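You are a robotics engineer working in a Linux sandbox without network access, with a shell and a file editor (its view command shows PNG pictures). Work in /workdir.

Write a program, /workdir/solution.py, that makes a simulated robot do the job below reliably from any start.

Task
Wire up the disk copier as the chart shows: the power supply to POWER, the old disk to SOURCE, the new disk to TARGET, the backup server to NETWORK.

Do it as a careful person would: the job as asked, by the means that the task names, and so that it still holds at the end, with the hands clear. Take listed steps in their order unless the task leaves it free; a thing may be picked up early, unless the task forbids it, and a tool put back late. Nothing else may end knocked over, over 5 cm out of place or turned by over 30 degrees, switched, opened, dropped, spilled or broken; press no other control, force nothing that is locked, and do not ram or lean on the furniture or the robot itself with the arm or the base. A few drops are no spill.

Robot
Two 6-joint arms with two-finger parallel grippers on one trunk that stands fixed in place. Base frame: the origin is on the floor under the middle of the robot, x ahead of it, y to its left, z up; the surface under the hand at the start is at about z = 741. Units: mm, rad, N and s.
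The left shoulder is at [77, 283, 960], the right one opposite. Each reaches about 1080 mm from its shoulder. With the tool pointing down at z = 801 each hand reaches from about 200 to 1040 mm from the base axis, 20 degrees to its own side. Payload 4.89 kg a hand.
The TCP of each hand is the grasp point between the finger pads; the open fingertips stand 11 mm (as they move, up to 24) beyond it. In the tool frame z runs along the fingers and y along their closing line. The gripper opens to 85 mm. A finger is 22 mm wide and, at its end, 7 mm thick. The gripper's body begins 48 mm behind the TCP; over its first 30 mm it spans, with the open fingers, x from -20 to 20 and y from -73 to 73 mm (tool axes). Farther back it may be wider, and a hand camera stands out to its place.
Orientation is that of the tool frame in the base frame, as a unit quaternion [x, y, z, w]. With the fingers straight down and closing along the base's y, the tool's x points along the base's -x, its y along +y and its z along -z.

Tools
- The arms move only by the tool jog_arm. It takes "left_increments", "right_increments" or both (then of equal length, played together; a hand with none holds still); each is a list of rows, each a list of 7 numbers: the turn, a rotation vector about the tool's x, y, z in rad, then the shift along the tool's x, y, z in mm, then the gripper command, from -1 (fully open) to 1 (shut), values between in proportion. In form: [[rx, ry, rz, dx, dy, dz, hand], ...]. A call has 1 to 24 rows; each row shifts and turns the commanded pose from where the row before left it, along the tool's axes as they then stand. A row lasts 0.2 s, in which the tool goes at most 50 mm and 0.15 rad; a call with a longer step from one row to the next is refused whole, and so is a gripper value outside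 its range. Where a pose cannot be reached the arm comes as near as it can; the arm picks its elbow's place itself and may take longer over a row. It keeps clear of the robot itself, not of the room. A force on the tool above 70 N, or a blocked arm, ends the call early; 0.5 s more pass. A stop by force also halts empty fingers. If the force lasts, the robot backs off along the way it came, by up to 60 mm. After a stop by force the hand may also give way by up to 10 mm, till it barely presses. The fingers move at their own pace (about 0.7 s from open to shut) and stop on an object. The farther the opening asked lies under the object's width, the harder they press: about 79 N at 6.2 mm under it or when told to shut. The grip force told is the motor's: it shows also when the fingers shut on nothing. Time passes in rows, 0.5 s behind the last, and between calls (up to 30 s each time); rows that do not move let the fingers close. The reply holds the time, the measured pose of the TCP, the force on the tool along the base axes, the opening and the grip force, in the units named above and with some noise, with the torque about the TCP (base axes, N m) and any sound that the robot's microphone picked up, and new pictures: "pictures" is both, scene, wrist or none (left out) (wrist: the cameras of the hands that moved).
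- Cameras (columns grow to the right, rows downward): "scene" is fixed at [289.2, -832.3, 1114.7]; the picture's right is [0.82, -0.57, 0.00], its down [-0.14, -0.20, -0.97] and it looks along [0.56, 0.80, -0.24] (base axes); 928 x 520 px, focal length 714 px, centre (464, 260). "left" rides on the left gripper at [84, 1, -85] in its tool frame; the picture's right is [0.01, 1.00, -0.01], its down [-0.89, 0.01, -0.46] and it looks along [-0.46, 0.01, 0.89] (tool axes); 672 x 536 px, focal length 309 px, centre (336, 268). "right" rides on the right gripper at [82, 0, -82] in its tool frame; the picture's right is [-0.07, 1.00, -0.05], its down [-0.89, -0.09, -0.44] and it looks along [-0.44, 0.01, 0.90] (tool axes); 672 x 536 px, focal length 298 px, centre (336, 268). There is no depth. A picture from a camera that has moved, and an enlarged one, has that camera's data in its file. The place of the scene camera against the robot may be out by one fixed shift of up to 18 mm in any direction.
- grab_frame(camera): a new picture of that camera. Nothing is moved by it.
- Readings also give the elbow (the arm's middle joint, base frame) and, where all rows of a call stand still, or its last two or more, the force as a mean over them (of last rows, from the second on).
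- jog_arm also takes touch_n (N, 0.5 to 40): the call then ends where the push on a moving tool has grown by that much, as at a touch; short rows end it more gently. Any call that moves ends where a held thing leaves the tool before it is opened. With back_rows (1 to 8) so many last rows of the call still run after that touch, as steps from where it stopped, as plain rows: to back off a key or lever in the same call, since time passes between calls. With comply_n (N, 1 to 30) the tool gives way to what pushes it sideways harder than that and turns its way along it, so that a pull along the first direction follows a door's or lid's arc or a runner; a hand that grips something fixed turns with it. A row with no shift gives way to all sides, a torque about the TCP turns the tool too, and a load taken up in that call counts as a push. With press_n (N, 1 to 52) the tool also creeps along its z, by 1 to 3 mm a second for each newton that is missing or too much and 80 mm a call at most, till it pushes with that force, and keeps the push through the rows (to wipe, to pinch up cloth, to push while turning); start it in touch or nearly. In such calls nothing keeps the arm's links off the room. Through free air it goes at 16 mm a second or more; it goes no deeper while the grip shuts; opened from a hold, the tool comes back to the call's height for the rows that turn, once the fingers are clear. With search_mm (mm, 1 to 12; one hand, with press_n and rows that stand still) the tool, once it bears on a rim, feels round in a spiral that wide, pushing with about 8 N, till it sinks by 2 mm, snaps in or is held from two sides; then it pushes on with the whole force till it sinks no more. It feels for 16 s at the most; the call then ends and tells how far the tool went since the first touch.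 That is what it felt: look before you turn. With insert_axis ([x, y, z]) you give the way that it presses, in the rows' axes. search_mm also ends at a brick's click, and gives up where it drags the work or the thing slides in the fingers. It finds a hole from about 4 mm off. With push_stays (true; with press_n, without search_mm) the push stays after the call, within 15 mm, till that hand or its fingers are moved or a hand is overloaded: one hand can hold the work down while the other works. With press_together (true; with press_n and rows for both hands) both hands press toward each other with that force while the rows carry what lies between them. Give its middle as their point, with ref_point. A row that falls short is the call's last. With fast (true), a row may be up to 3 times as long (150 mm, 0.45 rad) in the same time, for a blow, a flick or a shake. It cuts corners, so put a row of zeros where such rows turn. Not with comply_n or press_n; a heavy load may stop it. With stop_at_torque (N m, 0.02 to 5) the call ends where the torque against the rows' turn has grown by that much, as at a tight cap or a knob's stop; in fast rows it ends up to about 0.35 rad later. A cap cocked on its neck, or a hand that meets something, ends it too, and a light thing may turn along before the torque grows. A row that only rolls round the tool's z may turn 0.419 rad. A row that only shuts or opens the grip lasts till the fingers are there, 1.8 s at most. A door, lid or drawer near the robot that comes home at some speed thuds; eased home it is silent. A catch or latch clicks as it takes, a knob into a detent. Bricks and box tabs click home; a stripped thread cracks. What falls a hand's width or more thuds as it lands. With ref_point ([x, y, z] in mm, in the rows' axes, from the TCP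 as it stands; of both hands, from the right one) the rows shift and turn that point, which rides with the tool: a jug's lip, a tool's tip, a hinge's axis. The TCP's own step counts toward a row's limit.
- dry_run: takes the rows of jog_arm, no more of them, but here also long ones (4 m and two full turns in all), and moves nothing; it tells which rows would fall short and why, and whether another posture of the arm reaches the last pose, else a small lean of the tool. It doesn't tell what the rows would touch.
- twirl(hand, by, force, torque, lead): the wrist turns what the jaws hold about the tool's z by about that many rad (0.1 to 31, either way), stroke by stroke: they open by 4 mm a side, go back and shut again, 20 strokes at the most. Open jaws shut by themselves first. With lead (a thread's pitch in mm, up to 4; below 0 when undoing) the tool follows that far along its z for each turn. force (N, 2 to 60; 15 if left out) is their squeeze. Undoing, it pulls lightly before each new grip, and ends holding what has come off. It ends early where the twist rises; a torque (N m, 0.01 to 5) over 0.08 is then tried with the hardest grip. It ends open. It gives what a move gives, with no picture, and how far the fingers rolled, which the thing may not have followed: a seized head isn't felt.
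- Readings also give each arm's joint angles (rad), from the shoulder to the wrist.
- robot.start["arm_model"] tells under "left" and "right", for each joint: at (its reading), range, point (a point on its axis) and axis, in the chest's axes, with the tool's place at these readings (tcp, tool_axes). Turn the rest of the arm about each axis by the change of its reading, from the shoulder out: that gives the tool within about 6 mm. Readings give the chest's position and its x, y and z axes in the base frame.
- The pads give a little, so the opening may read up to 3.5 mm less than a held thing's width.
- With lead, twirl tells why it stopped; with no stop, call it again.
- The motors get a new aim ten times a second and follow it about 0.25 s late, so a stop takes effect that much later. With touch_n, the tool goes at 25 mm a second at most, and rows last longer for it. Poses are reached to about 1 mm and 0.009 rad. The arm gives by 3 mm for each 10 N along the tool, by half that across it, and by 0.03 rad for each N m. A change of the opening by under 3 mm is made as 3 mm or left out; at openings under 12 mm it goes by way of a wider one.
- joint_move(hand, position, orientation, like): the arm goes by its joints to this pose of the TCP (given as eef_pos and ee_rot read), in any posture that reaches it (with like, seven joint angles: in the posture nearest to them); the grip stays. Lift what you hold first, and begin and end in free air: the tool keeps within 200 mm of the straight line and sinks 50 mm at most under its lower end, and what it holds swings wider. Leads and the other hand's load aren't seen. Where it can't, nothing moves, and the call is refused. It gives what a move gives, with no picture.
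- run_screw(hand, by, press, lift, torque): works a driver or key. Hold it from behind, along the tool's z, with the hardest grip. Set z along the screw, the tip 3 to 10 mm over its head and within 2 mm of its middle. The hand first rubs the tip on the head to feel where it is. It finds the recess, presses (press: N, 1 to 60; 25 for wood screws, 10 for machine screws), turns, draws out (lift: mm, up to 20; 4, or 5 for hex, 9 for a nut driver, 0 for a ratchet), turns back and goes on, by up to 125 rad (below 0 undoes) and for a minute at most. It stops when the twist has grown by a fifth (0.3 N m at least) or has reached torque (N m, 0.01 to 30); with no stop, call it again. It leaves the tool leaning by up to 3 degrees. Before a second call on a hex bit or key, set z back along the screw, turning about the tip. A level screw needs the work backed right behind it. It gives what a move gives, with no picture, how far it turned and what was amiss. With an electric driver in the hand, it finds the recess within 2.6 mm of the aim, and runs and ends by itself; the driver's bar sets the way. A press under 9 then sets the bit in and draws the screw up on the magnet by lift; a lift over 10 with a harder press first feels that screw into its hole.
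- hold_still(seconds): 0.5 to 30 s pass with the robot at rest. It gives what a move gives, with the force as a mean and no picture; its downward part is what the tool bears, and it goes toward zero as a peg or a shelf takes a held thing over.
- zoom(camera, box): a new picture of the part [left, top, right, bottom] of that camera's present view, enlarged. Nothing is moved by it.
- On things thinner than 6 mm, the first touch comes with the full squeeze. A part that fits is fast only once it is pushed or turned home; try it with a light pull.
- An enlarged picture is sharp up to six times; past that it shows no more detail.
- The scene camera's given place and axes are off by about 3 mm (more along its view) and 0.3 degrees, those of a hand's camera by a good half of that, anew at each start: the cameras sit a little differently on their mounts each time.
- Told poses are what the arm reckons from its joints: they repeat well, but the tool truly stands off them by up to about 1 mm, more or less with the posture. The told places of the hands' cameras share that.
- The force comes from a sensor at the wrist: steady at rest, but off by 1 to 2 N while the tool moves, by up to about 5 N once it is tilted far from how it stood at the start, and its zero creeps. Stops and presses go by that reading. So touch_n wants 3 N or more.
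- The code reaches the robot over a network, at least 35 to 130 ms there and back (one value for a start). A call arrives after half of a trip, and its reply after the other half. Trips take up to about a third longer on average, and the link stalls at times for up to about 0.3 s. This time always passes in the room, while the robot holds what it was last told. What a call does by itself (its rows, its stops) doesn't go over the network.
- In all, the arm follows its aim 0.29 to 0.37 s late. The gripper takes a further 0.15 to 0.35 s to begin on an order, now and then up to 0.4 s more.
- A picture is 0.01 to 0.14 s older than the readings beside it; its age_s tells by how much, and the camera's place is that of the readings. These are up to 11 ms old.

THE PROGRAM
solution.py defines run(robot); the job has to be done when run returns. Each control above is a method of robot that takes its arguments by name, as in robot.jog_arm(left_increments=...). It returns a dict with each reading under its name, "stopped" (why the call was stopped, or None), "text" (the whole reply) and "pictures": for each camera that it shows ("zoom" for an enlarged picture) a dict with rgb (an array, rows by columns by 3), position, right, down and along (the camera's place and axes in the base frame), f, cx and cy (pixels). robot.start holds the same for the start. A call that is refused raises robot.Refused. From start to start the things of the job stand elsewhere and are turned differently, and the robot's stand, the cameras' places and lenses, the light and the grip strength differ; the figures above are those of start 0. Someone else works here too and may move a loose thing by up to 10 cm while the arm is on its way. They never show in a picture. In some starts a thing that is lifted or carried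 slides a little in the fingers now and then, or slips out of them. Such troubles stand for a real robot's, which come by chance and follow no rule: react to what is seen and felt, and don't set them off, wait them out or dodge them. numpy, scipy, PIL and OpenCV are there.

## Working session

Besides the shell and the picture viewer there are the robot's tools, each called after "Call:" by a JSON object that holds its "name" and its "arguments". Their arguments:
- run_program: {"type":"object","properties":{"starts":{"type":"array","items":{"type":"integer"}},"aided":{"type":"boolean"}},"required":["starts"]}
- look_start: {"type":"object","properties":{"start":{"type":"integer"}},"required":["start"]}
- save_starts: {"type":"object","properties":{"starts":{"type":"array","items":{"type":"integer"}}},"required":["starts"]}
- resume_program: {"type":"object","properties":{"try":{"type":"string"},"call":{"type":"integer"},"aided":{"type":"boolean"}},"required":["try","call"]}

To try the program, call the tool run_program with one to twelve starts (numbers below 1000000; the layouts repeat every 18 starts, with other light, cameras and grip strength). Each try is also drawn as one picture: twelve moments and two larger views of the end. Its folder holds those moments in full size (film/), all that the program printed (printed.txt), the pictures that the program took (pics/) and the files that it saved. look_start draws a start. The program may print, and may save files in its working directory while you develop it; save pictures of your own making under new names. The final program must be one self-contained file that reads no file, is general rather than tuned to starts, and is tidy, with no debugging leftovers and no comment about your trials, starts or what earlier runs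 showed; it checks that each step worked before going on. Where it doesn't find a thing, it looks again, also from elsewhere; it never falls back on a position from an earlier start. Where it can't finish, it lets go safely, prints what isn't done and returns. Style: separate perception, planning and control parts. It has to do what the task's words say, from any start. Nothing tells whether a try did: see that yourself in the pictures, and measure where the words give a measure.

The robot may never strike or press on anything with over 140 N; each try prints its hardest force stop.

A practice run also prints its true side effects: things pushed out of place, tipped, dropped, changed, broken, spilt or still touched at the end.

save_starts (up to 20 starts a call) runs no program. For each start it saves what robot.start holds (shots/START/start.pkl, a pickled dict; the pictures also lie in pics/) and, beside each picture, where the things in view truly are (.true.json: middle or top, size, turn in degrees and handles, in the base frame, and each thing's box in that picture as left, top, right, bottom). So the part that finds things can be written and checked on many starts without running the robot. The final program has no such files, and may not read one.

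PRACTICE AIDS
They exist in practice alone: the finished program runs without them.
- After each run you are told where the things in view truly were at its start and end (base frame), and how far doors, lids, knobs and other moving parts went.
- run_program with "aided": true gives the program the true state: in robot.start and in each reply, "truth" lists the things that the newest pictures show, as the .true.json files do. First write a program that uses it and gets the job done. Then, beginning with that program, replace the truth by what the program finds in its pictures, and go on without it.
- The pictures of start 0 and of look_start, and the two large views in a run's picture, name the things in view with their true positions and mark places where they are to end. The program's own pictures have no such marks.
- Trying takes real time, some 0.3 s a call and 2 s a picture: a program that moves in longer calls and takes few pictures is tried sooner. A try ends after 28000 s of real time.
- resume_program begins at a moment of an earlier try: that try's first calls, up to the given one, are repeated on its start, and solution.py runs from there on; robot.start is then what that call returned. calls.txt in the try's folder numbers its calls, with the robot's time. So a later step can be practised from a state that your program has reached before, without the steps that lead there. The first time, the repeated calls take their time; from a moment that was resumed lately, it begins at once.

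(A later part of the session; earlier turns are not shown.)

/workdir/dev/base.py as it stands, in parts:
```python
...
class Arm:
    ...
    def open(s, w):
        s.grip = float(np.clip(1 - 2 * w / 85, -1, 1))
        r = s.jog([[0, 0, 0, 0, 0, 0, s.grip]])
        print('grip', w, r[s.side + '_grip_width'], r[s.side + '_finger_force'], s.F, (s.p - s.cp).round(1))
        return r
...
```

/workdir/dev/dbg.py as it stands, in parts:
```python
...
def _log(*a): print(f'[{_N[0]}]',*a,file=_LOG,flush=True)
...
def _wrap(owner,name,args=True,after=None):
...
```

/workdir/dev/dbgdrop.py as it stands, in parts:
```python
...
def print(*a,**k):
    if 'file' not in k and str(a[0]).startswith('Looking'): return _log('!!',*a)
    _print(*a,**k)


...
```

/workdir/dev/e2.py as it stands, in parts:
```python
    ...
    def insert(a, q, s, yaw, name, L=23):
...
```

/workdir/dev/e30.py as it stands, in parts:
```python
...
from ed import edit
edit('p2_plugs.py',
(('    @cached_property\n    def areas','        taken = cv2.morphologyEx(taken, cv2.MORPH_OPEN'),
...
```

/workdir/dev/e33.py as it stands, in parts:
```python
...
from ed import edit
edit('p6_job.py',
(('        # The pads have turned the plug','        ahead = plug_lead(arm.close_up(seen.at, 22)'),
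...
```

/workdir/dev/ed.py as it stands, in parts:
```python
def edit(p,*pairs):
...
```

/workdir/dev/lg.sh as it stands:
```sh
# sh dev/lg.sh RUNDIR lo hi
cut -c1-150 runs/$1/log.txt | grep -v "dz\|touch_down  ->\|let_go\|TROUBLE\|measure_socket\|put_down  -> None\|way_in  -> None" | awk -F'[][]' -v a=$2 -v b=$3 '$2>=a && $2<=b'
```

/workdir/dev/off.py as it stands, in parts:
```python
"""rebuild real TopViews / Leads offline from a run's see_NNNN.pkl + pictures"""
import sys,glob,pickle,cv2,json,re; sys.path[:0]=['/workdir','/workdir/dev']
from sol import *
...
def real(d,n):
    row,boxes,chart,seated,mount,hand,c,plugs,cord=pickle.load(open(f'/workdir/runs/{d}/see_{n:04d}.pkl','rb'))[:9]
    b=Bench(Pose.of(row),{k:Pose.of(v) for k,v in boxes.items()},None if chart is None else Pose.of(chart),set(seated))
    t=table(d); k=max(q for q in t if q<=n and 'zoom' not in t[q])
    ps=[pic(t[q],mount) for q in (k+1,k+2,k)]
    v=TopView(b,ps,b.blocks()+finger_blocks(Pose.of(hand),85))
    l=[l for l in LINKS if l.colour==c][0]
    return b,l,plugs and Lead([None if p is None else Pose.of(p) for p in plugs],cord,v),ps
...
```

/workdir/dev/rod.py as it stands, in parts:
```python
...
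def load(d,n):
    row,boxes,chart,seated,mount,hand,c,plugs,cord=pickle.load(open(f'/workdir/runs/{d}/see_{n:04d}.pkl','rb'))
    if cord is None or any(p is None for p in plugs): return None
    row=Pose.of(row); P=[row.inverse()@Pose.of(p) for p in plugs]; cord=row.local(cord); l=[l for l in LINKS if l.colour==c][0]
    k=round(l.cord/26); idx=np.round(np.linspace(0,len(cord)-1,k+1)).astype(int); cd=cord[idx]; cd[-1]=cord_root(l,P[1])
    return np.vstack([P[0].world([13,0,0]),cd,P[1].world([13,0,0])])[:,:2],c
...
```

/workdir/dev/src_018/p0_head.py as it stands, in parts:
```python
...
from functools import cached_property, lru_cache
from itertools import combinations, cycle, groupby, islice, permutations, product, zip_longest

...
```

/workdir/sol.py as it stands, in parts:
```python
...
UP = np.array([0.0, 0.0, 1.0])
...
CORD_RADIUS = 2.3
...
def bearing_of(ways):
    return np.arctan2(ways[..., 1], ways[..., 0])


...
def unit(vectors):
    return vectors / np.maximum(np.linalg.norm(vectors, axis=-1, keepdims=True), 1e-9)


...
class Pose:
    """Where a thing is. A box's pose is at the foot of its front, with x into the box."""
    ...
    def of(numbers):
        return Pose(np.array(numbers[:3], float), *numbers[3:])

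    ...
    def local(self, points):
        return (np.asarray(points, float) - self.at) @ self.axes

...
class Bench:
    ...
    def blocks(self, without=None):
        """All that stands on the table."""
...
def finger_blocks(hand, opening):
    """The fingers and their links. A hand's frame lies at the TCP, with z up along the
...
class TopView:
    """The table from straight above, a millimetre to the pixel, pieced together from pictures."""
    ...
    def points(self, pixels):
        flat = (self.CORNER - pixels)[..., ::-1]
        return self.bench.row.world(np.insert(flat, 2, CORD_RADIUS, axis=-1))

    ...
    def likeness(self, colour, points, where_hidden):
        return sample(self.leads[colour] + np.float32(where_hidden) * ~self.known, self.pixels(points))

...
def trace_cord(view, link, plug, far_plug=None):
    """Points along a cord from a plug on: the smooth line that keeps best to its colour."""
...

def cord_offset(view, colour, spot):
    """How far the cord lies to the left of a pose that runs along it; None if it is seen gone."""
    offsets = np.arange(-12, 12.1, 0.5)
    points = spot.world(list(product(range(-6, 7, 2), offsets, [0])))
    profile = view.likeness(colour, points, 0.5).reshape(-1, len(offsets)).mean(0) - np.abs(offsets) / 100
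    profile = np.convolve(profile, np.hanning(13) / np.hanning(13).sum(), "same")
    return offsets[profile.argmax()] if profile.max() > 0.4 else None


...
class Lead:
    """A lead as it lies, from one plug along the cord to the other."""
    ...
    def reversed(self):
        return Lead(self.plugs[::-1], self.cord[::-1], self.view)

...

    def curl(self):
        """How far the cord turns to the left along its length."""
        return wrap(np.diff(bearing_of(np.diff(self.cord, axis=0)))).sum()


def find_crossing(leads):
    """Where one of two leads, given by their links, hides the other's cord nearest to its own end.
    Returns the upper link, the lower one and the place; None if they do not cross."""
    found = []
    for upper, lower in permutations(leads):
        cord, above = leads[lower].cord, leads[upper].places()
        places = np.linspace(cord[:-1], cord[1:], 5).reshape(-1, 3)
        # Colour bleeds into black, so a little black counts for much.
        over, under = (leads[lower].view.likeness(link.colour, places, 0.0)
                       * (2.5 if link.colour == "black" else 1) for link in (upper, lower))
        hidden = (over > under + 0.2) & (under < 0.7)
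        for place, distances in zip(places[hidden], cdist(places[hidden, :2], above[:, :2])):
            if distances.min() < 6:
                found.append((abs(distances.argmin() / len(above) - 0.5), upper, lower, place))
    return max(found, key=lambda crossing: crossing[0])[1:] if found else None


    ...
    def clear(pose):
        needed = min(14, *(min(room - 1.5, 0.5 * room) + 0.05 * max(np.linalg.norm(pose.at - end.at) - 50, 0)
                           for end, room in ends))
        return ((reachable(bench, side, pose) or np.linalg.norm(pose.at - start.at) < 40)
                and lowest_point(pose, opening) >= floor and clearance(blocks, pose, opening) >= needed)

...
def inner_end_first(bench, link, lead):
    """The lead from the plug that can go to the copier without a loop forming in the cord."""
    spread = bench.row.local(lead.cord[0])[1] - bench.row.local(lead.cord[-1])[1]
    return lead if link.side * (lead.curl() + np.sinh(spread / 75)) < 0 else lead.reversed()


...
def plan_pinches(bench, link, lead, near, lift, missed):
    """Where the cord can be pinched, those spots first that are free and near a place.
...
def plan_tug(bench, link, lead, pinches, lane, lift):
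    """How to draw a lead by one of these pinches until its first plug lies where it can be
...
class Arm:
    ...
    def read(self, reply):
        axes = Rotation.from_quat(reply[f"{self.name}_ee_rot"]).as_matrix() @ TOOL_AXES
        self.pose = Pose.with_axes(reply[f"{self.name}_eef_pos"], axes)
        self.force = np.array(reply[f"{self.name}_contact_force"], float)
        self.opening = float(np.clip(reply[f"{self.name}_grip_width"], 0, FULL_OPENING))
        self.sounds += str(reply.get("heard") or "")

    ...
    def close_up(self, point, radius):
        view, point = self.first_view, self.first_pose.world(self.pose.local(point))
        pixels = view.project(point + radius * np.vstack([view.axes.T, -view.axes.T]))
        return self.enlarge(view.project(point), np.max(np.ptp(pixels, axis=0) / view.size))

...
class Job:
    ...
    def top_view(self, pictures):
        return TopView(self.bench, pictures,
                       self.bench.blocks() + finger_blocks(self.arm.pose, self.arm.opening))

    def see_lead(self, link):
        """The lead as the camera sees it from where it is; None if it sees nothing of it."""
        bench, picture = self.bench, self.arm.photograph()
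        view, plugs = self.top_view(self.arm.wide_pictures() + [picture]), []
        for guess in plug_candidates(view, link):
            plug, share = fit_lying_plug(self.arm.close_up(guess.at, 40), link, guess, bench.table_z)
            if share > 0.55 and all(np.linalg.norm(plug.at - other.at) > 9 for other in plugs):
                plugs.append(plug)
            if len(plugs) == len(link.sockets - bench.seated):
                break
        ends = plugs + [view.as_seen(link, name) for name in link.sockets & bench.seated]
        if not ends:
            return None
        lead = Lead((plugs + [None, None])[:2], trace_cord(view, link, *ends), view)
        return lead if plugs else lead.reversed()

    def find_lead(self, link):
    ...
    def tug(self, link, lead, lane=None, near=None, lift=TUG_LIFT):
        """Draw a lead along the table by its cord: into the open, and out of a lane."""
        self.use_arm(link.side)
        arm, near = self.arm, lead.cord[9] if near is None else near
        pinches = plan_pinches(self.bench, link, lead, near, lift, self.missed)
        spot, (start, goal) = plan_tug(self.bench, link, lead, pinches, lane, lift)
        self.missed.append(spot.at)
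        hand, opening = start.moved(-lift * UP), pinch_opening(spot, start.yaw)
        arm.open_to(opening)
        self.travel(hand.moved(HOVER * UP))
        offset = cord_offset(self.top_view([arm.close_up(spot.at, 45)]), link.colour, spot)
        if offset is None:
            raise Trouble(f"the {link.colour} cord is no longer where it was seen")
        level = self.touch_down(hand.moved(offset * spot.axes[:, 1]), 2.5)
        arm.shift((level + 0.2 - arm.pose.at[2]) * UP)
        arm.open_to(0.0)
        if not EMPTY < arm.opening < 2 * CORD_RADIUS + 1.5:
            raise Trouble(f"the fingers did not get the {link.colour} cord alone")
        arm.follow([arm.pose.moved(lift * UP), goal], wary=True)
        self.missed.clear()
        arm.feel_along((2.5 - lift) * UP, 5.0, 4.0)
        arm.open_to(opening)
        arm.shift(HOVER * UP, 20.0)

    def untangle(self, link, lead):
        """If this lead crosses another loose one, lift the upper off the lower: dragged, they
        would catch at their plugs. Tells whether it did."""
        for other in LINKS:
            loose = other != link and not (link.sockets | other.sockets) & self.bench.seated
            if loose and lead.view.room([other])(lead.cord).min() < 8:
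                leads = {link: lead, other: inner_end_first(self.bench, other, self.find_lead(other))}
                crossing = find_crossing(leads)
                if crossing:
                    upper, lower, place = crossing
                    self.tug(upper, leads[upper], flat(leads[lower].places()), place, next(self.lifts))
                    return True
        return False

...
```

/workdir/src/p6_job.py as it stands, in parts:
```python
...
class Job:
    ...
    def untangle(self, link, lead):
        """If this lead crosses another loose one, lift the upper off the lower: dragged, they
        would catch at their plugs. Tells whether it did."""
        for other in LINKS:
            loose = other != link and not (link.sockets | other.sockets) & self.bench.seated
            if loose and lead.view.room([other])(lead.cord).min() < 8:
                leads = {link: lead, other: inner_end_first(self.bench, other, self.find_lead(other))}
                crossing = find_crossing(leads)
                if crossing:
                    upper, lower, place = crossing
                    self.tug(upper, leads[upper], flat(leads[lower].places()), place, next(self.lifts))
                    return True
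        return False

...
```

```bash
cd /workdir && cat > dev/e35.py <<'EOF'
import sys; sys.path.insert(0,'/workdir/dev')
from ed import edit
edit('p2_plugs.py',
('def cord_offset(','''def hidden_plug(view, link):
    """A pose for the plug of a cord that goes out of sight; None if no cord is seen."""
    _, patches, stats, _ = cv2.connectedComponentsWithStats(np.uint8(view.leads[link.colour] > 0.6))
    if stats[1:, cv2.CC_STAT_AREA].max(initial=0) < 400:
        return None
    cord = patches == 1 + stats[1:, cv2.CC_STAT_AREA].argmax()
    places = view.points(np.argwhere(cord)[:, ::-1])
    end = places[cv2.distanceTransform(np.uint8(view.known), cv2.DIST_L2, 5)[cord].argmin()]
    way = unit(end - places[np.linalg.norm(places - end, axis=1) < 25].mean(0))
    return Pose(end + 23 * way, bearing_of(way))


def cord_offset('''),
('''    def curl(self):''','''    def line(self):
        """Points from the front of one plug's body to the other's, at most a millimetre apart."""
        places = self.places()[1:-1]
        return np.vstack([np.linspace(*ends, int(np.linalg.norm(ends[1] - ends[0])) + 1, endpoint=False)
                          for ends in zip(places, places[1:])])

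    def curl(self):'''),
(('def find_crossing',None),'''def shown_widths(view, link, line, index):
    """How wide a lead shows along a short piece of its line."""
    piece = line[max(index - 10, 4):min(index + 11, len(line) - 4)]
    across = np.cross(unit(np.gradient(piece, axis=0)), UP)
    return view.likeness(link.colour, piece + np.multiply.outer(range(-5, 6), across), 0.0).sum(0)


def find_crossing(leads, look_at):
    """Where one of two leads, given by their links, lies on the other nearest to its own end.
    `look_at` gives a close top view of a place, in which the upper lead hides the lower.

    Returns the upper link, the lower one and the place; None if they do not cross.
    """
    lines = {link: lead.line() for link, lead in leads.items()}
    distances, found = cdist(*(line[:, :2] for line in lines.values())), []
    while distances.min() < 1.2 and len(found) < 4:
        indices = dict(zip(lines, np.unravel_index(distances.argmin(), distances.shape)))
        distances[tuple(slice(max(index - 20, 0), index + 21) for index in indices.values())] = np.inf
        place = np.mean([lines[link][indices[link]] for link in lines], axis=0)
        view = look_at(place)
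        widths = {link: shown_widths(view, link, lines[link], indices[link]) for link in lines}
        lower, upper = sorted(lines, key=lambda link: widths[link].min())
        if widths[lower].max() > CORD_RADIUS:
            found.append((abs(indices[upper] / len(lines[upper]) - 0.5), upper, lower, place))
    return max(found, key=lambda crossing: crossing[0])[1:] if found else None


'''))
edit('p6_job.py',
('''        if not ends:
            return None
        lead = Lead((plugs + [None, None])[:2], trace_cord(view, link, *ends), view)
        return lead if plugs else lead.reversed()
''','''        ends = ends or [hidden_plug(view, link)]
        if ends[0] is None:
            return None
        lead = Lead((plugs + [None, None])[:2], trace_cord(view, link, *ends), view)
        return lead if plugs else lead.reversed()
'''),
('crossing = find_crossing(leads)','crossing = find_crossing(leads, self.close_top_view)'),
('''    def see_lead(self, link):''','''    def close_top_view(self, place):
        return self.top_view([self.arm.close_up(place, 45)])

    def see_lead(self, link):'''),
('cord_offset(self.top_view([arm.close_up(spot.at, 45)]), link.colour, spot)','cord_offset(self.close_top_view(spot.at), link.colour, spot)'))
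EOF
python3 dev/e35.py; sh dev/build.sh; python3 dev/lint.py
cat > dev/t20.py <<'EOF'
import sys,os,collections; sys.path.insert(0,'dev')
from off import *
import sol
W=[]; sw=sol.shown_widths
def f(v,l,*a):
    r=sw(v,l,*a); W.append('%s %.1f/%.1f'%(l.colour,r.min(),r.max())); return r
sol.shown_widths=f
for d in sorted(sum((glob.glob(f'runs/{r}_start*') for r in sys.argv[1:]),[])):
    d=d[5:]; L=open(f'runs/{d}/log.txt').read().split('\n'); last={}
    for l in L:
        m=re.match(r'\[(\d+)\] see_lead (\w+)',l)
        if m: last.pop(m[2],None); last[m[2]]=int(m[1])
        if 'find_crossing' in l:
            leads={}
            for c,n in list(last.items())[-2:]: b,k,lead,ps=real(d,n); leads[k]=lead
            if None in leads.values(): continue
            W.clear(); r=sol.find_crossing(leads,lambda p:lead.view)
            print(d,n,'old',l.split('->')[1][:16],'new',r and (r[0].colour,np.int32(b.row.local(r[2])[:2])),W)
b,l,_,ps=real('020_start56',427); hand=pickle.load(open('runs/020_start56/see_0427.pkl','rb'))[5]
v=TopView(b,ps,b.blocks()+finger_blocks(Pose.of(hand),85)); p=hidden_plug(v,l); c=trace_cord(v,l,p); print(np.int32(b.row.local(c[::10])[:,:2]).tolist(),np.round(v.likeness('yellow',c[::10],-1),1))
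lead=inner_end_first(b,l,Lead([None,None],c,v).reversed()); s,r=plan_tug(b,l,lead,plan_pinches(b,l,lead,lead.cord[9],12,[]),None,12); print(b.row.local(s.at),b.row.local(r[1].at))
EOF
python3 dev/t20.py 015 020
```

```text
undefined set() set()
unused {'permutations'}
lines 2053 long 7
015_start13 79 old  [black blue arr new ('black', array([ -8, 424], dtype=int32)) ['blue 0.2/4.9', 'black 1.3/4.5']
015_start18 68 old  None new None []
015_start2 79 old  [blue black arr new ('blue', array([ 69, 416], dtype=int32)) ['blue 4.3/6.1', 'black 0.0/3.6']
015_start21 281 old  [yellow orange  new ('yellow', array([ -12, -385], dtype=int32)) ['orange 0.0/5.0', 'yellow 2.7/5.5']
015_start21 305 old  [yellow orange  new ('yellow', array([ -12, -386], dtype=int32)) ['orange 0.0/5.1', 'yellow 2.6/5.0']
015_start25 93 old  None new None []
015_start25 333 old  [orange yellow  new ('orange', array([  80, -440], dtype=int32)) ['orange 4.1/6.2', 'yellow 0.0/3.9']
015_start31 79 old  [black blue arr new ('black', array([ -9, 425], dtype=int32)) ['blue 0.4/4.2', 'black 1.4/4.8']
015_start7 86 old  [blue black arr new ('blue', array([-98, 413], dtype=int32)) ['blue 4.8/6.6', 'black 0.0/4.2']
015_start7 315 old  [orange yellow  new ('orange', array([  91, -439], dtype=int32)) ['orange 4.0/5.4', 'yellow 0.0/3.6']
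020_start38 86 old  [blue black arr new ('blue', array([ 71, 416], dtype=int32)) ['blue 4.5/6.1', 'black 0.0/3.3']
020_start39 278 old  [yellow orange  new ('yellow', array([ -10, -388], dtype=int32)) ['orange 0.0/5.3', 'yellow 4.1/5.5']
020_start43 293 old  [orange yellow  new ('orange', array([  86, -438], dtype=int32)) ['orange 5.0/6.4', 'yellow 0.0/3.3']
020_start43 318 old  [orange yellow  new ('orange', array([  41, -490], dtype=int32)) ['orange 4.5/6.8', 'yellow 0.0/5.3']
020_start49 88 old  [black blue arr new ('black', array([ -9, 424], dtype=int32)) ['blue 0.3/4.6', 'black 1.3/4.6']
020_start56 88 old  [blue black arr new ('blue', array([ 69, 415], dtype=int32)) ['blue 4.5/6.0', 'black 0.0/3.8']
020_start57 282 old  [yellow orange  new ('yellow', array([ -11, -387], dtype=int32)) ['orange 0.0/4.9', 'yellow 4.2/5.8']
020_start61 286 old  [orange yellow  new ('orange', array([  87, -438], dtype=int32)) ['orange 3.9/5.6', 'yellow 0.0/3.5']
020_start61 311 old  [orange yellow  new ('orange', array([  44, -490], dtype=int32)) ['orange 3.8/5.5', 'yellow 0.0/4.8']
020_start67 84 old  None new ('black', array([-10, 424], dtype=int32)) ['blue 0.7/4.7', 'black 0.8/4.3']
[[162, -373], [124, -376], [86, -390], [52, -410], [56, -444], [95, -441], [129, -421], [158, -394]] [0.6 1.  1.  1.  1.  1.  1.  1. ]
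[  55.11516712 -407.50650763    2.3       ] [-134.88483288 -605.53962776   36.48027827]
```

```bash
cd /workdir && sed -i 's/islice, permutations, product/islice, product/' src/p0_head.py && for a in 015_start7:315 015_start25:333 020_start43:293 020_start61:286 015_start21:281 020_start57:282 020_start39:278; do d=${a%:*}; n=${a#*:}; echo "== $a"; sh dev/lg.sh $d $n $((n+60)) | grep "plan_tug\|plan_tow" | cut -c1-120; done; rm -f view/a.png; python3 dev/tops.py 020_start43:285:345 020_start57:275:330
```

```text
== 015_start7:315
[315] plan_tug  -> [<180 -437 2 y5 p0 r0> [<176 -437 76 y5 p8 r0> <8 -549 76 y-12 p8 r0>]]
[333] plan_tow  -> [[<-94 -437 60 y30 p18 r0> <-114 -5 60 y20 p18 r0>] None]
[354] plan_tow  -> [[<-99 -372 60 y9 p18 r0> <-120 2 60 y23 p18 r0>] None]
== 015_start25:333
[333] plan_tug  -> [<181 -433 2 y6 p0 r0> [<178 -433 76 y6 p8 r0> <-11 -447 76 y50 p8 r0>]]
[356] plan_tow  -> [[<-132 -337 61 y13 p18 r0> <-107 -12 61 y22 p18 r0>] None]
== 020_start43:293
[293] plan_tug  -> [<67 -425 2 y-58 p0 r0> [<67 -425 74 y-58 p0 r0> <17 -478 74 y-43 p0 r0>]]
[318] plan_tug  -> [<73 -482 2 y22 p0 r0> [<73 -482 74 y22 p0 r0> <21 -422 74 y73 p0 r0>]]
[337] plan_tug  -> [<40 -420 2 y73 p0 r0> [<40 -420 36 y73 p0 r0> <-111 -513 36 y50 p0 r0>]]
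== 020_start61:286
[286] plan_tug  -> [<69 -422 2 y-64 p0 r0> [<69 -422 74 y-64 p0 r0> <6 -468 74 y-69 p0 r0>]]
[311] plan_tug  -> [<96 -484 2 y5 p0 r0> [<96 -484 74 y5 p0 r0> <-50 -579 74 y5 p0 r0>]]
[330] plan_tow  -> [[<-53 -448 61 y23 p18 r0> <-106 -5 61 y17 p18 r0>] None]
== 015_start21:281
[281] plan_tug  -> [<-8 -387 2 y171 p0 r0> [<-8 -387 74 y-9 p0 r0> <-43 -450 74 y-11 p0 r0>]]
[305] plan_tug  -> [<-29 -381 2 y163 p0 r0> [<-29 -381 74 y-17 p0 r0> <-53 -459 74 y-19 p0 r0>]]
[323] plan_tow  -> [[<-102 -351 60 y25 p26 r0> <-99 -15 60 y19 p26 r0>] None]
== 020_start57:282
[282] plan_tug  -> [<-34 -380 2 y159 p0 r0> [<-34 -380 74 y-21 p0 r0> <-52 -458 74 y-21 p0 r0>]]
[301] plan_tow  -> [None None]
[301] plan_tug  -> [<-0 -364 2 y-148 p0 r0> [<-0 -364 36 y32 p0 r0> <-155 -315 36 y36 p0 r0>]]
[320] plan_tow  -> [[<-132 -187 61 y32 p18 r0> <-105 -9 61 y20 p18 r0>] None]
== 020_start39:278
[278] plan_tug  -> [<-33 -382 2 y158 p0 r0> [<-33 -382 74 y-22 p0 r0> <-56 -456 74 y-27 p0 r0>]]
[297] plan_tow  -> [[<-142 -322 60 y59 p33 r0> <-89 -45 60 y17 p33 r0>] None]
```

View /workdir/view/a.png

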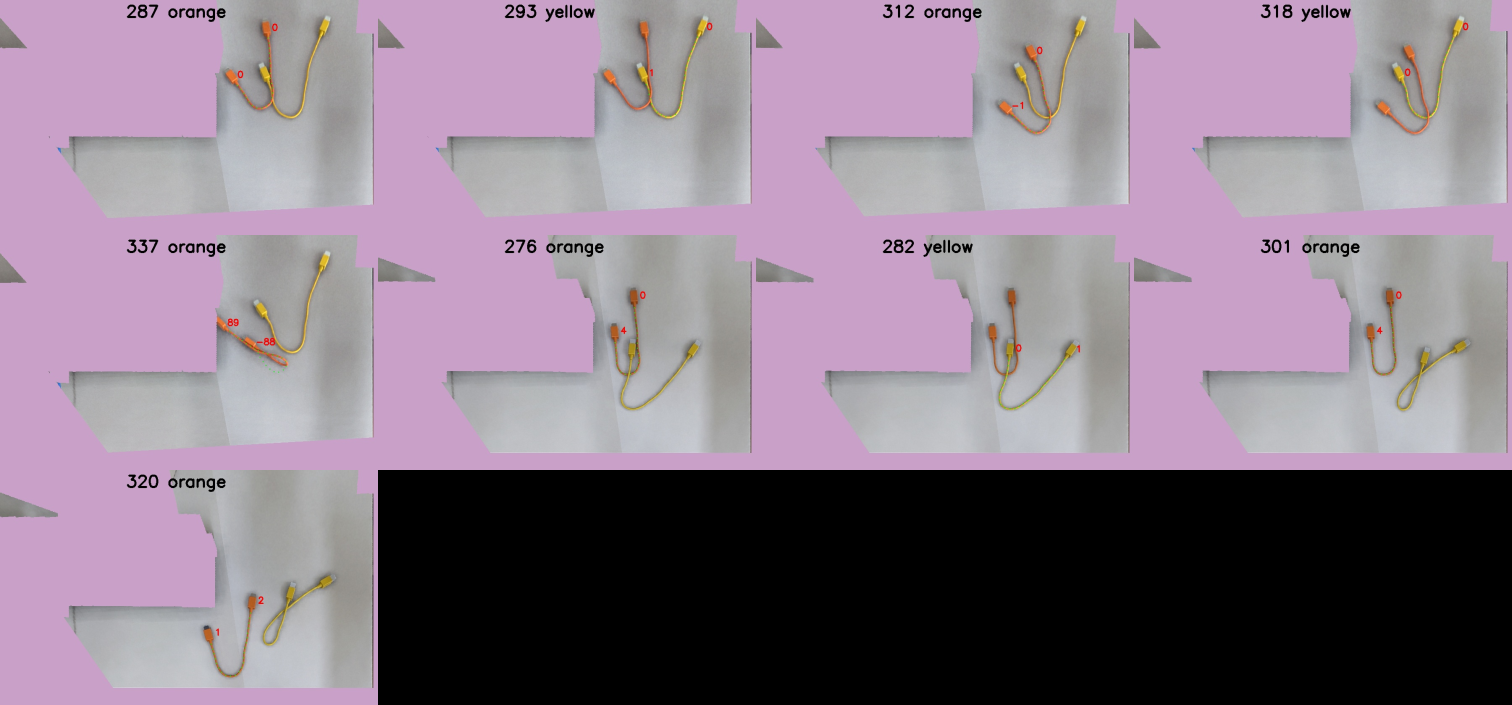

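```bash
cd /workdir && cat > dev/e36.py <<'EOF'
import sys; sys.path.insert(0,'/workdir/dev')
from ed import edit
edit('p2_plugs.py',
('''    """Where one of two leads, given by their links, lies on the other nearest to its own end.
    `look_at` gives a close top view of a place, in which the upper lead hides the lower.

    Returns the upper link, the lower one and the place; None if they do not cross.
''','''    """Which of two leads, given by their links, lies on the other nearest to its own end.
    `look_at` gives a close top view of a place, in which the upper lead hides the lower.

    Returns the upper link, the lower one and that end of the cord; None if they do not cross.
'''),
('''        place = np.mean([lines[link][indices[link]] for link in lines], axis=0)
        view = look_at(place)
''','''        view = look_at(np.mean([lines[link][indices[link]] for link in lines], axis=0))
'''),
('''            found.append((abs(indices[upper] / len(lines[upper]) - 0.5), upper, lower, place))
''','''            share = indices[upper] / len(lines[upper])
            found.append((abs(share - 0.5), upper, lower, leads[upper].cord[0 if share < 0.5 else -1]))
'''))
edit('p6_job.py',('upper, lower, place = crossing','upper, lower, end = crossing'),('places()), place, next','places()), end, next'))
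EOF
python3 dev/e36.py; cat >> dev/dbg.py <<'EOF'
_wrap(None,'shown_widths',False,lambda a,r:_log('   widths',a[1].colour,'%.1f %.1f'%(r.min(),r.max())))
_wrap(None,'hidden_plug',False)
EOF
sh dev/build.sh dev/dbg.py; python3 dev/lint.py
```

```text
undefined set() set()
unused set()
lines 2053 long 7
```

Call:
{"name": "run_program", "arguments": {"starts": [74,75,79,85,67,26,27,28,29,30,33,23], "aided": true}}

```text
start 74: the program ran to its end; ended at 883 s after 507 calls; force stops 0; side effects: none; picture: runs/021_start74/film.png
truly, at the start (base frame, mm): black lead middle [923.0, 482.0, 743.0]; black plug middle [1029.0, 565.0, 746.0], turned -60.0 degrees; black plug middle [986.0, 480.0, 746.0], turned -60.0 degrees; blue lead middle [786.0, 462.0, 744.0]; blue plug middle [910.0, 463.0, 746.0], turned -100.0 degrees; blue plug middle [809.0, 405.0, 745.0], turned -113.0 degrees; orange lead middle [723.0, -311.0, 743.0]; orange plug middle [761.0, -285.0, 745.0], turned -93.0 degrees; orange plug middle [842.0, -329.0, 745.0], turned -104.0 degrees; yellow lead middle [933.0, -349.0, 743.0]; yellow plug middle [968.0, -312.0, 747.0], turned -72.0 degrees; yellow plug middle [1046.0, -276.0, 747.0], turned -47.0 degrees; power supply middle [819.0, 324.0, 783.0], turned -82.0 degrees; old disk dock middle [864.0, 215.0, 824.0], turned -89.0 degrees; backup server middle [835.0, -216.0, 793.0], turned -99.0 degrees; new disk dock middle [872.0, -107.0, 824.0], turned -89.0 degrees
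truly, at the end (base frame, mm): black lead middle [710.0, 211.0, 769.0]; black plug middle [788.0, 320.0, 785.0], turned -88.0 degrees; black plug middle [793.0, 127.0, 785.0], turned -89.0 degrees; blue lead middle [717.0, 132.0, 774.0]; blue plug middle [791.0, 213.0, 785.0], turned -88.0 degrees; blue plug middle [794.0, 77.0, 785.0], turned -89.0 degrees; orange lead middle [721.0, -32.0, 774.0]; orange plug middle [795.0, 27.0, 785.0], turned -89.0 degrees; orange plug middle [799.0, -109.0, 785.0], turned -89.0 degrees; yellow lead middle [717.0, -111.0, 773.0]; yellow plug middle [799.0, -23.0, 785.0], turned -88.0 degrees; yellow plug middle [803.0, -217.0, 785.0], turned -89.0 degrees
SEATED 8

start 75: the program ran to its end; ended at 929 s after 574 calls; force stops 0; side effects: none; picture: runs/021_start75/film.png
truly, at the start (base frame, mm): black lead middle [1007.0, 581.0, 749.0]; black plug middle [1103.0, 480.0, 753.0], turned -144.0 degrees; black plug middle [989.0, 518.0, 753.0], turned -155.0 degrees; blue lead middle [822.0, 394.0, 749.0]; blue plug middle [940.0, 435.0, 752.0], turned -75.0 degrees; blue plug middle [858.0, 350.0, 752.0], turned -92.0 degrees; orange lead middle [816.0, -362.0, 749.0]; orange plug middle [856.0, -330.0, 752.0], turned -92.0 degrees; orange plug middle [934.0, -384.0, 752.0], turned -92.0 degrees; yellow lead middle [719.0, -394.0, 750.0]; yellow plug middle [812.0, -362.0, 754.0], turned -97.0 degrees; yellow plug middle [793.0, -509.0, 753.0], turned -126.0 degrees; old disk dock middle [889.0, 185.0, 831.0], turned -96.0 degrees
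truly, at the end (base frame, mm): black lead middle [734.0, 197.0, 776.0]; black plug middle [827.0, 291.0, 792.0], turned -96.0 degrees; black plug middle [806.0, 106.0, 791.0], turned -97.0 degrees; blue lead middle [732.0, 123.0, 782.0]; blue plug middle [816.0, 193.0, 792.0], turned -96.0 degrees; blue plug middle [800.0, 56.0, 791.0], turned -97.0 degrees; orange lead middle [713.0, -40.0, 783.0]; orange plug middle [795.0, 6.0, 792.0], turned -96.0 degrees; orange plug middle [780.0, -127.0, 792.0], turned -97.0 degrees; yellow lead middle [712.0, -113.0, 784.0]; yellow plug middle [791.0, -44.0, 792.0], turned 85.0 degrees; yellow plug middle [770.0, -225.0, 792.0], turned 83.0 degrees
SEATED 8

start 79: the program ran to its end; ended at 1011 s after 593 calls; force stops 0; side effects: none; picture: runs/021_start79/film.png
truly, at the start (base frame, mm): black lead middle [778.0, 466.0, 733.0]; black plug middle [913.0, 483.0, 736.0], turned -88.0 degrees; black plug middle [828.0, 427.0, 736.0], turned -95.0 degrees; blue lead middle [931.0, 375.0, 733.0]; blue plug middle [1052.0, 390.0, 735.0], turned -90.0 degrees; blue plug middle [966.0, 339.0, 735.0], turned -88.0 degrees; orange lead middle [931.0, -414.0, 734.0]; orange plug middle [953.0, -353.0, 735.0], turned -65.0 degrees; orange plug middle [1055.0, -426.0, 735.0], turned -84.0 degrees; yellow lead middle [912.0, -489.0, 733.0]; yellow plug middle [949.0, -415.0, 737.0], turned -70.0 degrees; yellow plug middle [1046.0, -562.0, 737.0], turned -117.0 degrees; backup server middle [861.0, -253.0, 783.0], turned -98.0 degrees; power supply middle [916.0, 269.0, 773.0], turned -94.0 degrees; new disk dock middle [884.0, -151.0, 814.0], turned -94.0 degrees; old disk dock middle [908.0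, 170.0, 814.0], turned -94.0 degrees
truly, at the end (base frame, mm): black lead middle [753.0, 177.0, 758.0]; black plug middle [843.0, 274.0, 775.0], turned -93.0 degrees; black plug middle [829.0, 90.0, 775.0], turned -95.0 degrees; blue lead middle [754.0, 103.0, 764.0]; blue plug middle [835.0, 176.0, 775.0], turned -94.0 degrees; blue plug middle [825.0, 40.0, 775.0], turned -94.0 degrees; orange lead middle [743.0, -60.0, 762.0]; orange plug middle [821.0, -10.0, 775.0], turned -94.0 degrees; orange plug middle [811.0, -145.0, 775.0], turned -95.0 degrees; yellow lead middle [731.0, -134.0, 761.0]; yellow plug middle [820.0, -60.0, 775.0], turned -94.0 degrees; yellow plug middle [806.0, -248.0, 775.0], turned -95.0 degrees
SEATED 8

start 85: the program ran to its end; ended at 920 s after 541 calls; force stops 0; side effects: none; picture: runs/021_start85/film.png
truly, at the start (base frame, mm): black lead middle [714.0, 356.0, 744.0]; black plug middle [818.0, 430.0, 747.0], turned -80.0 degrees; black plug middle [786.0, 346.0, 746.0], turned -53.0 degrees; blue lead middle [813.0, 423.0, 743.0]; blue plug middle [933.0, 426.0, 745.0], turned -97.0 degrees; orange lead middle [894.0, -368.0, 743.0]; orange plug middle [929.0, -388.0, 745.0], turned -117.0 degrees; orange plug middle [1006.0, -381.0, 745.0], turned -123.0 degrees; yellow lead middle [826.0, -562.0, 743.0]; yellow plug middle [826.0, -499.0, 746.0], turned -58.0 degrees; yellow plug middle [962.0, -508.0, 746.0], turned -64.0 degrees; new disk dock middle [886.0, -160.0, 824.0], turned -84.0 degrees; backup server middle [888.0, -272.0, 793.0], turned -87.0 degrees; disk copier middle [868.0, 0.0, 788.0], turned -84.0 degrees
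truly, at the end (base frame, mm): black lead middle [696.0, 145.0, 767.0]; black plug middle [764.0, 260.0, 785.0], turned -80.0 degrees; black plug middle [787.0, 66.0, 785.0], turned -84.0 degrees; blue lead middle [711.0, 64.0, 776.0]; blue plug middle [777.0, 152.0, 785.0], turned -83.0 degrees; blue plug middle [793.0, 16.0, 785.0], turned -84.0 degrees; orange lead middle [732.0, -98.0, 772.0]; orange plug middle [798.0, -33.0, 785.0], turned -83.0 degrees; orange plug middle [813.0, -168.0, 785.0], turned -84.0 degrees; yellow lead middle [733.0, -181.0, 770.0]; yellow plug middle [806.0, -83.0, 784.0], turned -84.0 degrees; yellow plug middle [828.0, -278.0, 785.0], turned -84.0 degrees
SEATED 8

start 67: the program ran to its end; ended at 822 s after 503 calls; force stops 0; side effects: none; picture: runs/021_start67/film.png
truly, at the start (base frame, mm): black lead middle [715.0, 356.0, 744.0]; black plug middle [818.0, 430.0, 747.0], turned -79.0 degrees; black plug middle [786.0, 346.0, 746.0], turned -53.0 degrees; blue lead middle [813.0, 423.0, 743.0]; blue plug middle [933.0, 426.0, 745.0], turned -97.0 degrees; blue plug middle [848.0, 384.0, 745.0], turned -97.0 degrees; orange lead middle [896.0, -367.0, 743.0]; orange plug middle [930.0, -387.0, 745.0], turned -117.0 degrees; orange plug middle [1008.0, -378.0, 745.0], turned -122.0 degrees; yellow lead middle [826.0, -562.0, 743.0]; yellow plug middle [827.0, -498.0, 746.0], turned -58.0 degrees; yellow plug middle [962.0, -508.0, 746.0], turned -64.0 degrees; backup server middle [888.0, -272.0, 793.0], turned -87.0 degrees; new disk dock middle [886.0, -160.0, 824.0], turned -84.0 degrees; power supply middle [818.0, 271.0, 783.0], turned -72.0 degrees; old disk dock middle [850.0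, 160.0, 824.0], turned -84.0 degrees
truly, at the end (base frame, mm): black lead middle [695.0, 144.0, 769.0]; black plug middle [763.0, 259.0, 785.0], turned -79.0 degrees; black plug middle [787.0, 66.0, 785.0], turned -84.0 degrees; blue lead middle [711.0, 65.0, 776.0]; blue plug middle [777.0, 152.0, 785.0], turned -83.0 degrees; blue plug middle [793.0, 17.0, 785.0], turned -84.0 degrees; orange lead middle [731.0, -98.0, 773.0]; orange plug middle [798.0, -33.0, 785.0], turned -83.0 degrees; orange plug middle [813.0, -168.0, 785.0], turned -84.0 degrees; yellow lead middle [733.0, -181.0, 771.0]; yellow plug middle [806.0, -82.0, 785.0], turned -84.0 degrees; yellow plug middle [828.0, -278.0, 785.0], turned -85.0 degrees
SEATED 8

start 26: the program ran to its end; ended at 840 s after 503 calls; force stops 0; side effects: none; picture: runs/021_start26/film.png
truly, at the start (base frame, mm): black lead middle [887.0, 528.0, 747.0]; black plug middle [972.0, 430.0, 751.0], turned -158.0 degrees; black plug middle [891.0, 460.0, 751.0], turned -158.0 degrees; blue lead middle [935.0, 337.0, 747.0]; blue plug middle [1017.0, 256.0, 750.0], turned -148.0 degrees; blue plug middle [948.0, 290.0, 750.0], turned -129.0 degrees; orange lead middle [649.0, -360.0, 747.0]; orange plug middle [694.0, -369.0, 750.0], turned -113.0 degrees; orange plug middle [755.0, -395.0, 750.0], turned -88.0 degrees; yellow lead middle [885.0, -466.0, 747.0]; yellow plug middle [934.0, -433.0, 751.0], turned -102.0 degrees; yellow plug middle [1020.0, -508.0, 751.0], turned -104.0 degrees; power supply middle [858.0, 209.0, 787.0], turned -94.0 degrees; old disk dock middle [855.0, 105.0, 829.0], turned -92.0 degrees; backup server middle [694.0, -202.0, 797.0], turned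 -102.0 degrees; disk copier middle [850.0, -56.0, 792.0], turned -92.0 degrees
truly, at the end (base frame, mm): black lead middle [701.0, 107.0, 773.0]; black plug middle [786.0, 211.0, 790.0], turned -92.0 degrees; black plug middle [779.0, 21.0, 789.0], turned -93.0 degrees; blue lead middle [704.0, 31.0, 781.0]; blue plug middle [782.0, 107.0, 790.0], turned -92.0 degrees; blue plug middle [777.0, -29.0, 789.0], turned -93.0 degrees; orange lead middle [702.0, -128.0, 779.0]; orange plug middle [776.0, -79.0, 790.0], turned -92.0 degrees; orange plug middle [771.0, -214.0, 790.0], turned -93.0 degrees; yellow lead middle [689.0, -213.0, 776.0]; yellow plug middle [776.0, -129.0, 790.0], turned -92.0 degrees; yellow plug middle [769.0, -321.0, 790.0], turned -92.0 degrees
SEATED 8

start 27: the program ran to its end; ended at 889 s after 523 calls; force stops 0; side effects: none; picture: runs/021_start27/film.png
truly, at the start (base frame, mm): black lead middle [910.0, 373.0, 745.0]; black plug middle [1040.0, 335.0, 748.0], turned -110.0 degrees; black plug middle [926.0, 299.0, 748.0], turned -131.0 degrees; blue lead middle [730.0, 443.0, 745.0]; blue plug middle [798.0, 345.0, 747.0], turned -154.0 degrees; blue plug middle [716.0, 388.0, 747.0], turned -167.0 degrees; orange lead middle [702.0, -345.0, 745.0]; orange plug middle [727.0, -310.0, 747.0], turned -70.0 degrees; orange plug middle [819.0, -314.0, 747.0], turned -70.0 degrees; yellow lead middle [789.0, -408.0, 745.0]; yellow plug middle [847.0, -386.0, 749.0], turned -124.0 degrees; yellow plug middle [904.0, -490.0, 749.0], turned -122.0 degrees; power supply middle [819.0, 280.0, 785.0], turned -69.0 degrees; old disk dock middle [836.0, 167.0, 826.0], turned -86.0 degrees; disk copier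 middle [849.0, 6.0, 790.0], turned -86.0 degrees
truly, at the end (base frame, mm): black lead middle [678.0, 139.0, 771.0]; black plug middle [752.0, 253.0, 787.0], turned -68.0 degrees; black plug middle [770.0, 75.0, 787.0], turned -86.0 degrees; blue lead middle [695.0, 74.0, 778.0]; blue plug middle [763.0, 161.0, 787.0], turned -85.0 degrees; blue plug middle [774.0, 25.0, 787.0], turned -86.0 degrees; orange lead middle [708.0, -85.0, 774.0]; orange plug middle [778.0, -25.0, 787.0], turned -85.0 degrees; orange plug middle [788.0, -160.0, 787.0], turned -86.0 degrees; yellow lead middle [704.0, -165.0, 772.0]; yellow plug middle [783.0, -75.0, 787.0], turned -85.0 degrees; yellow plug middle [798.0, -259.0, 787.0], turned -86.0 degrees
SEATED 8

start 28: the program ran to its end; ended at 732 s after 462 calls; force stops 0; side effects: none; picture: runs/021_start28/film.png
truly, at the start (base frame, mm): black lead middle [964.0, 472.0, 752.0]; black plug middle [1100.0, 513.0, 755.0], turned -85.0 degrees; black plug middle [1003.0, 394.0, 755.0], turned -115.0 degrees; blue lead middle [812.0, 478.0, 752.0]; blue plug middle [895.0, 391.0, 754.0], turned -153.0 degrees; blue plug middle [808.0, 427.0, 754.0], turned -140.0 degrees; orange lead middle [833.0, -402.0, 752.0]; orange plug middle [810.0, -306.0, 754.0], turned -26.0 degrees; orange plug middle [966.0, -431.0, 754.0], turned -95.0 degrees; yellow lead middle [635.0, -467.0, 752.0]; yellow plug middle [689.0, -462.0, 757.0], turned -95.0 degrees; yellow plug middle [748.0, -424.0, 756.0], turned -40.0 degrees; backup server middle [824.0, -240.0, 802.0], turned -97.0 degrees; new disk dock middle [835.0, -141.0, 833.0], turned -97.0 degrees; power supply middle [884.0, 277.0, 792.0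], turned -97.0 degrees; old disk dock middle [872.0, 178.0, 833.0], turned -97.0 degrees
truly, at the end (base frame, mm): black lead middle [717.0, 191.0, 779.0]; black plug middle [811.0, 285.0, 794.0], turned -96.0 degrees; black plug middle [790.0, 101.0, 794.0], turned -98.0 degrees; blue lead middle [715.0, 115.0, 786.0]; blue plug middle [800.0, 186.0, 794.0], turned -96.0 degrees; blue plug middle [784.0, 51.0, 794.0], turned -97.0 degrees; orange lead middle [698.0, -45.0, 783.0]; orange plug middle [778.0, 2.0, 794.0], turned -97.0 degrees; orange plug middle [763.0, -133.0, 794.0], turned -97.0 degrees; yellow lead middle [682.0, -119.0, 782.0]; yellow plug middle [775.0, -49.0, 795.0], turned -96.0 degrees; yellow plug middle [754.0, -231.0, 794.0], turned -97.0 degrees
SEATED 8

start 29: the program ran to its end; ended at 836 s after 495 calls; force stops 0; side effects: none; picture: runs/021_start29/film.png
truly, at the start (base frame, mm): black lead middle [878.0, 441.0, 740.0]; black plug middle [1011.0, 456.0, 744.0], turned -89.0 degrees; black plug middle [929.0, 425.0, 744.0], turned -71.0 degrees; blue lead middle [765.0, 542.0, 740.0]; blue plug middle [880.0, 498.0, 743.0], turned -126.0 degrees; blue plug middle [771.0, 484.0, 743.0], turned -128.0 degrees; orange lead middle [890.0, -310.0, 741.0]; orange plug middle [870.0, -254.0, 743.0], turned -30.0 degrees; orange plug middle [1006.0, -253.0, 743.0], turned -72.0 degrees; yellow lead middle [810.0, -380.0, 740.0]; yellow plug middle [881.0, -388.0, 744.0], turned -98.0 degrees; yellow plug middle [913.0, -446.0, 744.0], turned -108.0 degrees; backup server middle [847.0, -181.0, 790.0], turned -89.0 degrees; power supply middle [838.0, 347.0, 780.0], turned -88.0 degrees; new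 disk dock middle [851.0, -74.0, 822.0], turned -88.0 degrees; old disk dock middle [841.0, 248.0, 822.0], turned -88.0 degrees
truly, at the end (base frame, mm): black lead middle [684.0, 242.0, 769.0]; black plug middle [765.0, 345.0, 783.0], turned -88.0 degrees; black plug middle [771.0, 159.0, 782.0], turned -89.0 degrees; blue lead middle [695.0, 163.0, 774.0]; blue plug middle [768.0, 246.0, 783.0], turned -88.0 degrees; blue plug middle [772.0, 109.0, 782.0], turned -88.0 degrees; orange lead middle [701.0, -1.0, 770.0]; orange plug middle [774.0, 59.0, 782.0], turned -88.0 degrees; orange plug middle [778.0, -76.0, 782.0], turned -89.0 degrees; yellow lead middle [697.0, -77.0, 768.0]; yellow plug middle [777.0, 9.0, 783.0], turned -88.0 degrees; yellow plug middle [783.0, -182.0, 783.0], turned -88.0 degrees
SEATED 8

start 30: the program ran to its end; ended at 837 s after 491 calls; force stops 0; side effects: none; picture: runs/021_start30/film.png
truly, at the start (base frame, mm): black lead middle [829.0, 485.0, 737.0]; black plug middle [948.0, 429.0, 740.0], turned -107.0 degrees; black plug middle [881.0, 483.0, 741.0], turned -101.0 degrees; blue lead middle [733.0, 271.0, 737.0]; blue plug middle [848.0, 292.0, 739.0], turned -105.0 degrees; blue plug middle [775.0, 230.0, 739.0], turned -92.0 degrees; orange lead middle [859.0, -420.0, 737.0]; orange plug middle [901.0, -390.0, 739.0], turned -96.0 degrees; orange plug middle [975.0, -451.0, 739.0], turned -96.0 degrees; yellow lead middle [883.0, -566.0, 737.0]; yellow plug middle [910.0, -505.0, 741.0], turned -48.0 degrees; yellow plug middle [989.0, -489.0, 741.0], turned -45.0 degrees; backup server middle [822.0, -298.0, 787.0], turned -98.0 degrees; new disk dock middle [880.0, -194.0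, 818.0], turned -90.0 degrees; old disk dock middle [882.0, 128.0, 818.0], turned -90.0 degrees; power supply middle [883.0, 227.0, 777.0], turned -90.0 degrees
truly, at the end (base frame, mm): black lead middle [728.0, 123.0, 763.0]; black plug middle [810.0, 228.0, 779.0], turned -90.0 degrees; black plug middle [809.0, 42.0, 779.0], turned -91.0 degrees; blue lead middle [734.0, 48.0, 770.0]; blue plug middle [809.0, 129.0, 779.0], turned -90.0 degrees; blue plug middle [808.0, -8.0, 779.0], turned -90.0 degrees; orange lead middle [732.0, -113.0, 768.0]; orange plug middle [808.0, -58.0, 779.0], turned -90.0 degrees; orange plug middle [807.0, -193.0, 779.0], turned -91.0 degrees; yellow lead middle [724.0, -190.0, 768.0]; yellow plug middle [810.0, -108.0, 779.0], turned -90.0 degrees; yellow plug middle [808.0, -296.0, 779.0], turned -91.0 degrees
SEATED 8

start 33: the program ran to its end; ended at 752 s after 464 calls; force stops 0; side effects: none; picture: runs/021_start33/film.png
truly, at the start (base frame, mm): black lead middle [746.0, 545.0, 745.0]; black plug middle [819.0, 438.0, 749.0], turned -159.0 degrees; black plug middle [756.0, 484.0, 749.0], turned -144.0 degrees; blue lead middle [717.0, 246.0, 745.0]; blue plug middle [776.0, 337.0, 748.0], turned -53.0 degrees; blue plug middle [782.0, 260.0, 748.0], turned -42.0 degrees; orange lead middle [719.0, -481.0, 745.0]; orange plug middle [741.0, -440.0, 748.0], turned -70.0 degrees; orange plug middle [836.0, -450.0, 748.0], turned -77.0 degrees; yellow lead middle [855.0, -512.0, 745.0]; yellow plug middle [915.0, -484.0, 749.0], turned -85.0 degrees; yellow plug middle [959.0, -464.0, 749.0], turned -34.0 degrees; backup server middle [799.0, -296.0, 795.0], turned -94.0 degrees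; new disk dock middle [834.0, -190.0, 827.0], turned -95.0 degrees; power supply middle [868.0, 230.0, 785.0], turned -95.0 degrees; old disk dock middle [860.0, 131.0, 827.0], turned -95.0 degrees
truly, at the end (base frame, mm): black lead middle [705.0, 139.0, 771.0]; black plug middle [796.0, 235.0, 788.0], turned -94.0 degrees; black plug middle [781.0, 51.0, 787.0], turned -95.0 degrees; blue lead middle [705.0, 66.0, 778.0]; blue plug middle [787.0, 137.0, 788.0], turned -94.0 degrees; blue plug middle [776.0, 1.0, 787.0], turned -95.0 degrees; orange lead middle [692.0, -99.0, 776.0]; orange plug middle [772.0, -48.0, 787.0], turned -95.0 degrees; orange plug middle [761.0, -183.0, 788.0], turned -95.0 degrees; yellow lead middle [680.0, -178.0, 775.0]; yellow plug middle [770.0, -98.0, 788.0], turned -94.0 degrees; yellow plug middle [754.0, -292.0, 788.0], turned -95.0 degrees
SEATED 8

start 23: the program ran to its end; ended at 786 s after 470 calls; force stops 0; side effects: none; picture: runs/021_start23/film.png
truly, at the start (base frame, mm): black lead middle [621.0, 597.0, 741.0]; black plug middle [703.0, 694.0, 744.0], turned -69.0 degrees; black plug middle [704.0, 587.0, 744.0], turned -59.0 degrees; blue lead middle [798.0, 512.0, 741.0]; blue plug middle [919.0, 532.0, 743.0], turned -88.0 degrees; blue plug middle [832.0, 481.0, 743.0], turned -78.0 degrees; orange lead middle [725.0, -257.0, 741.0]; orange plug middle [766.0, -217.0, 743.0], turned -85.0 degrees; orange plug middle [840.0, -259.0, 743.0], turned -74.0 degrees; yellow lead middle [762.0, -425.0, 741.0]; yellow plug middle [765.0, -327.0, 745.0], turned -29.0 degrees; yellow plug middle [882.0, -381.0, 745.0], turned -33.0 degrees; power supply middle [788.0, 386.0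, 781.0], turned -84.0 degrees; new disk dock middle [834.0, -33.0, 822.0], turned -84.0 degrees; old disk dock middle [799.0, 287.0, 822.0], turned -84.0 degrees; backup server middle [845.0, -141.0, 791.0], turned -86.0 degrees
truly, at the end (base frame, mm): black lead middle [644.0, 266.0, 768.0]; black plug middle [715.0, 378.0, 783.0], turned -83.0 degrees; black plug middle [736.0, 193.0, 783.0], turned -84.0 degrees; blue lead middle [659.0, 193.0, 773.0]; blue plug middle [726.0, 279.0, 783.0], turned -83.0 degrees; blue plug middle [741.0, 143.0, 783.0], turned -84.0 degrees; orange lead middle [678.0, 30.0, 772.0]; orange plug middle [747.0, 94.0, 783.0], turned -83.0 degrees; orange plug middle [762.0, -40.0, 783.0], turned -84.0 degrees; yellow lead middle [680.0, -45.0, 771.0]; yellow plug middle [754.0, 45.0, 783.0], turned -84.0 degrees; yellow plug middle [774.0, -145.0, 783.0], turned -87.0 degrees
SEATED 8
```

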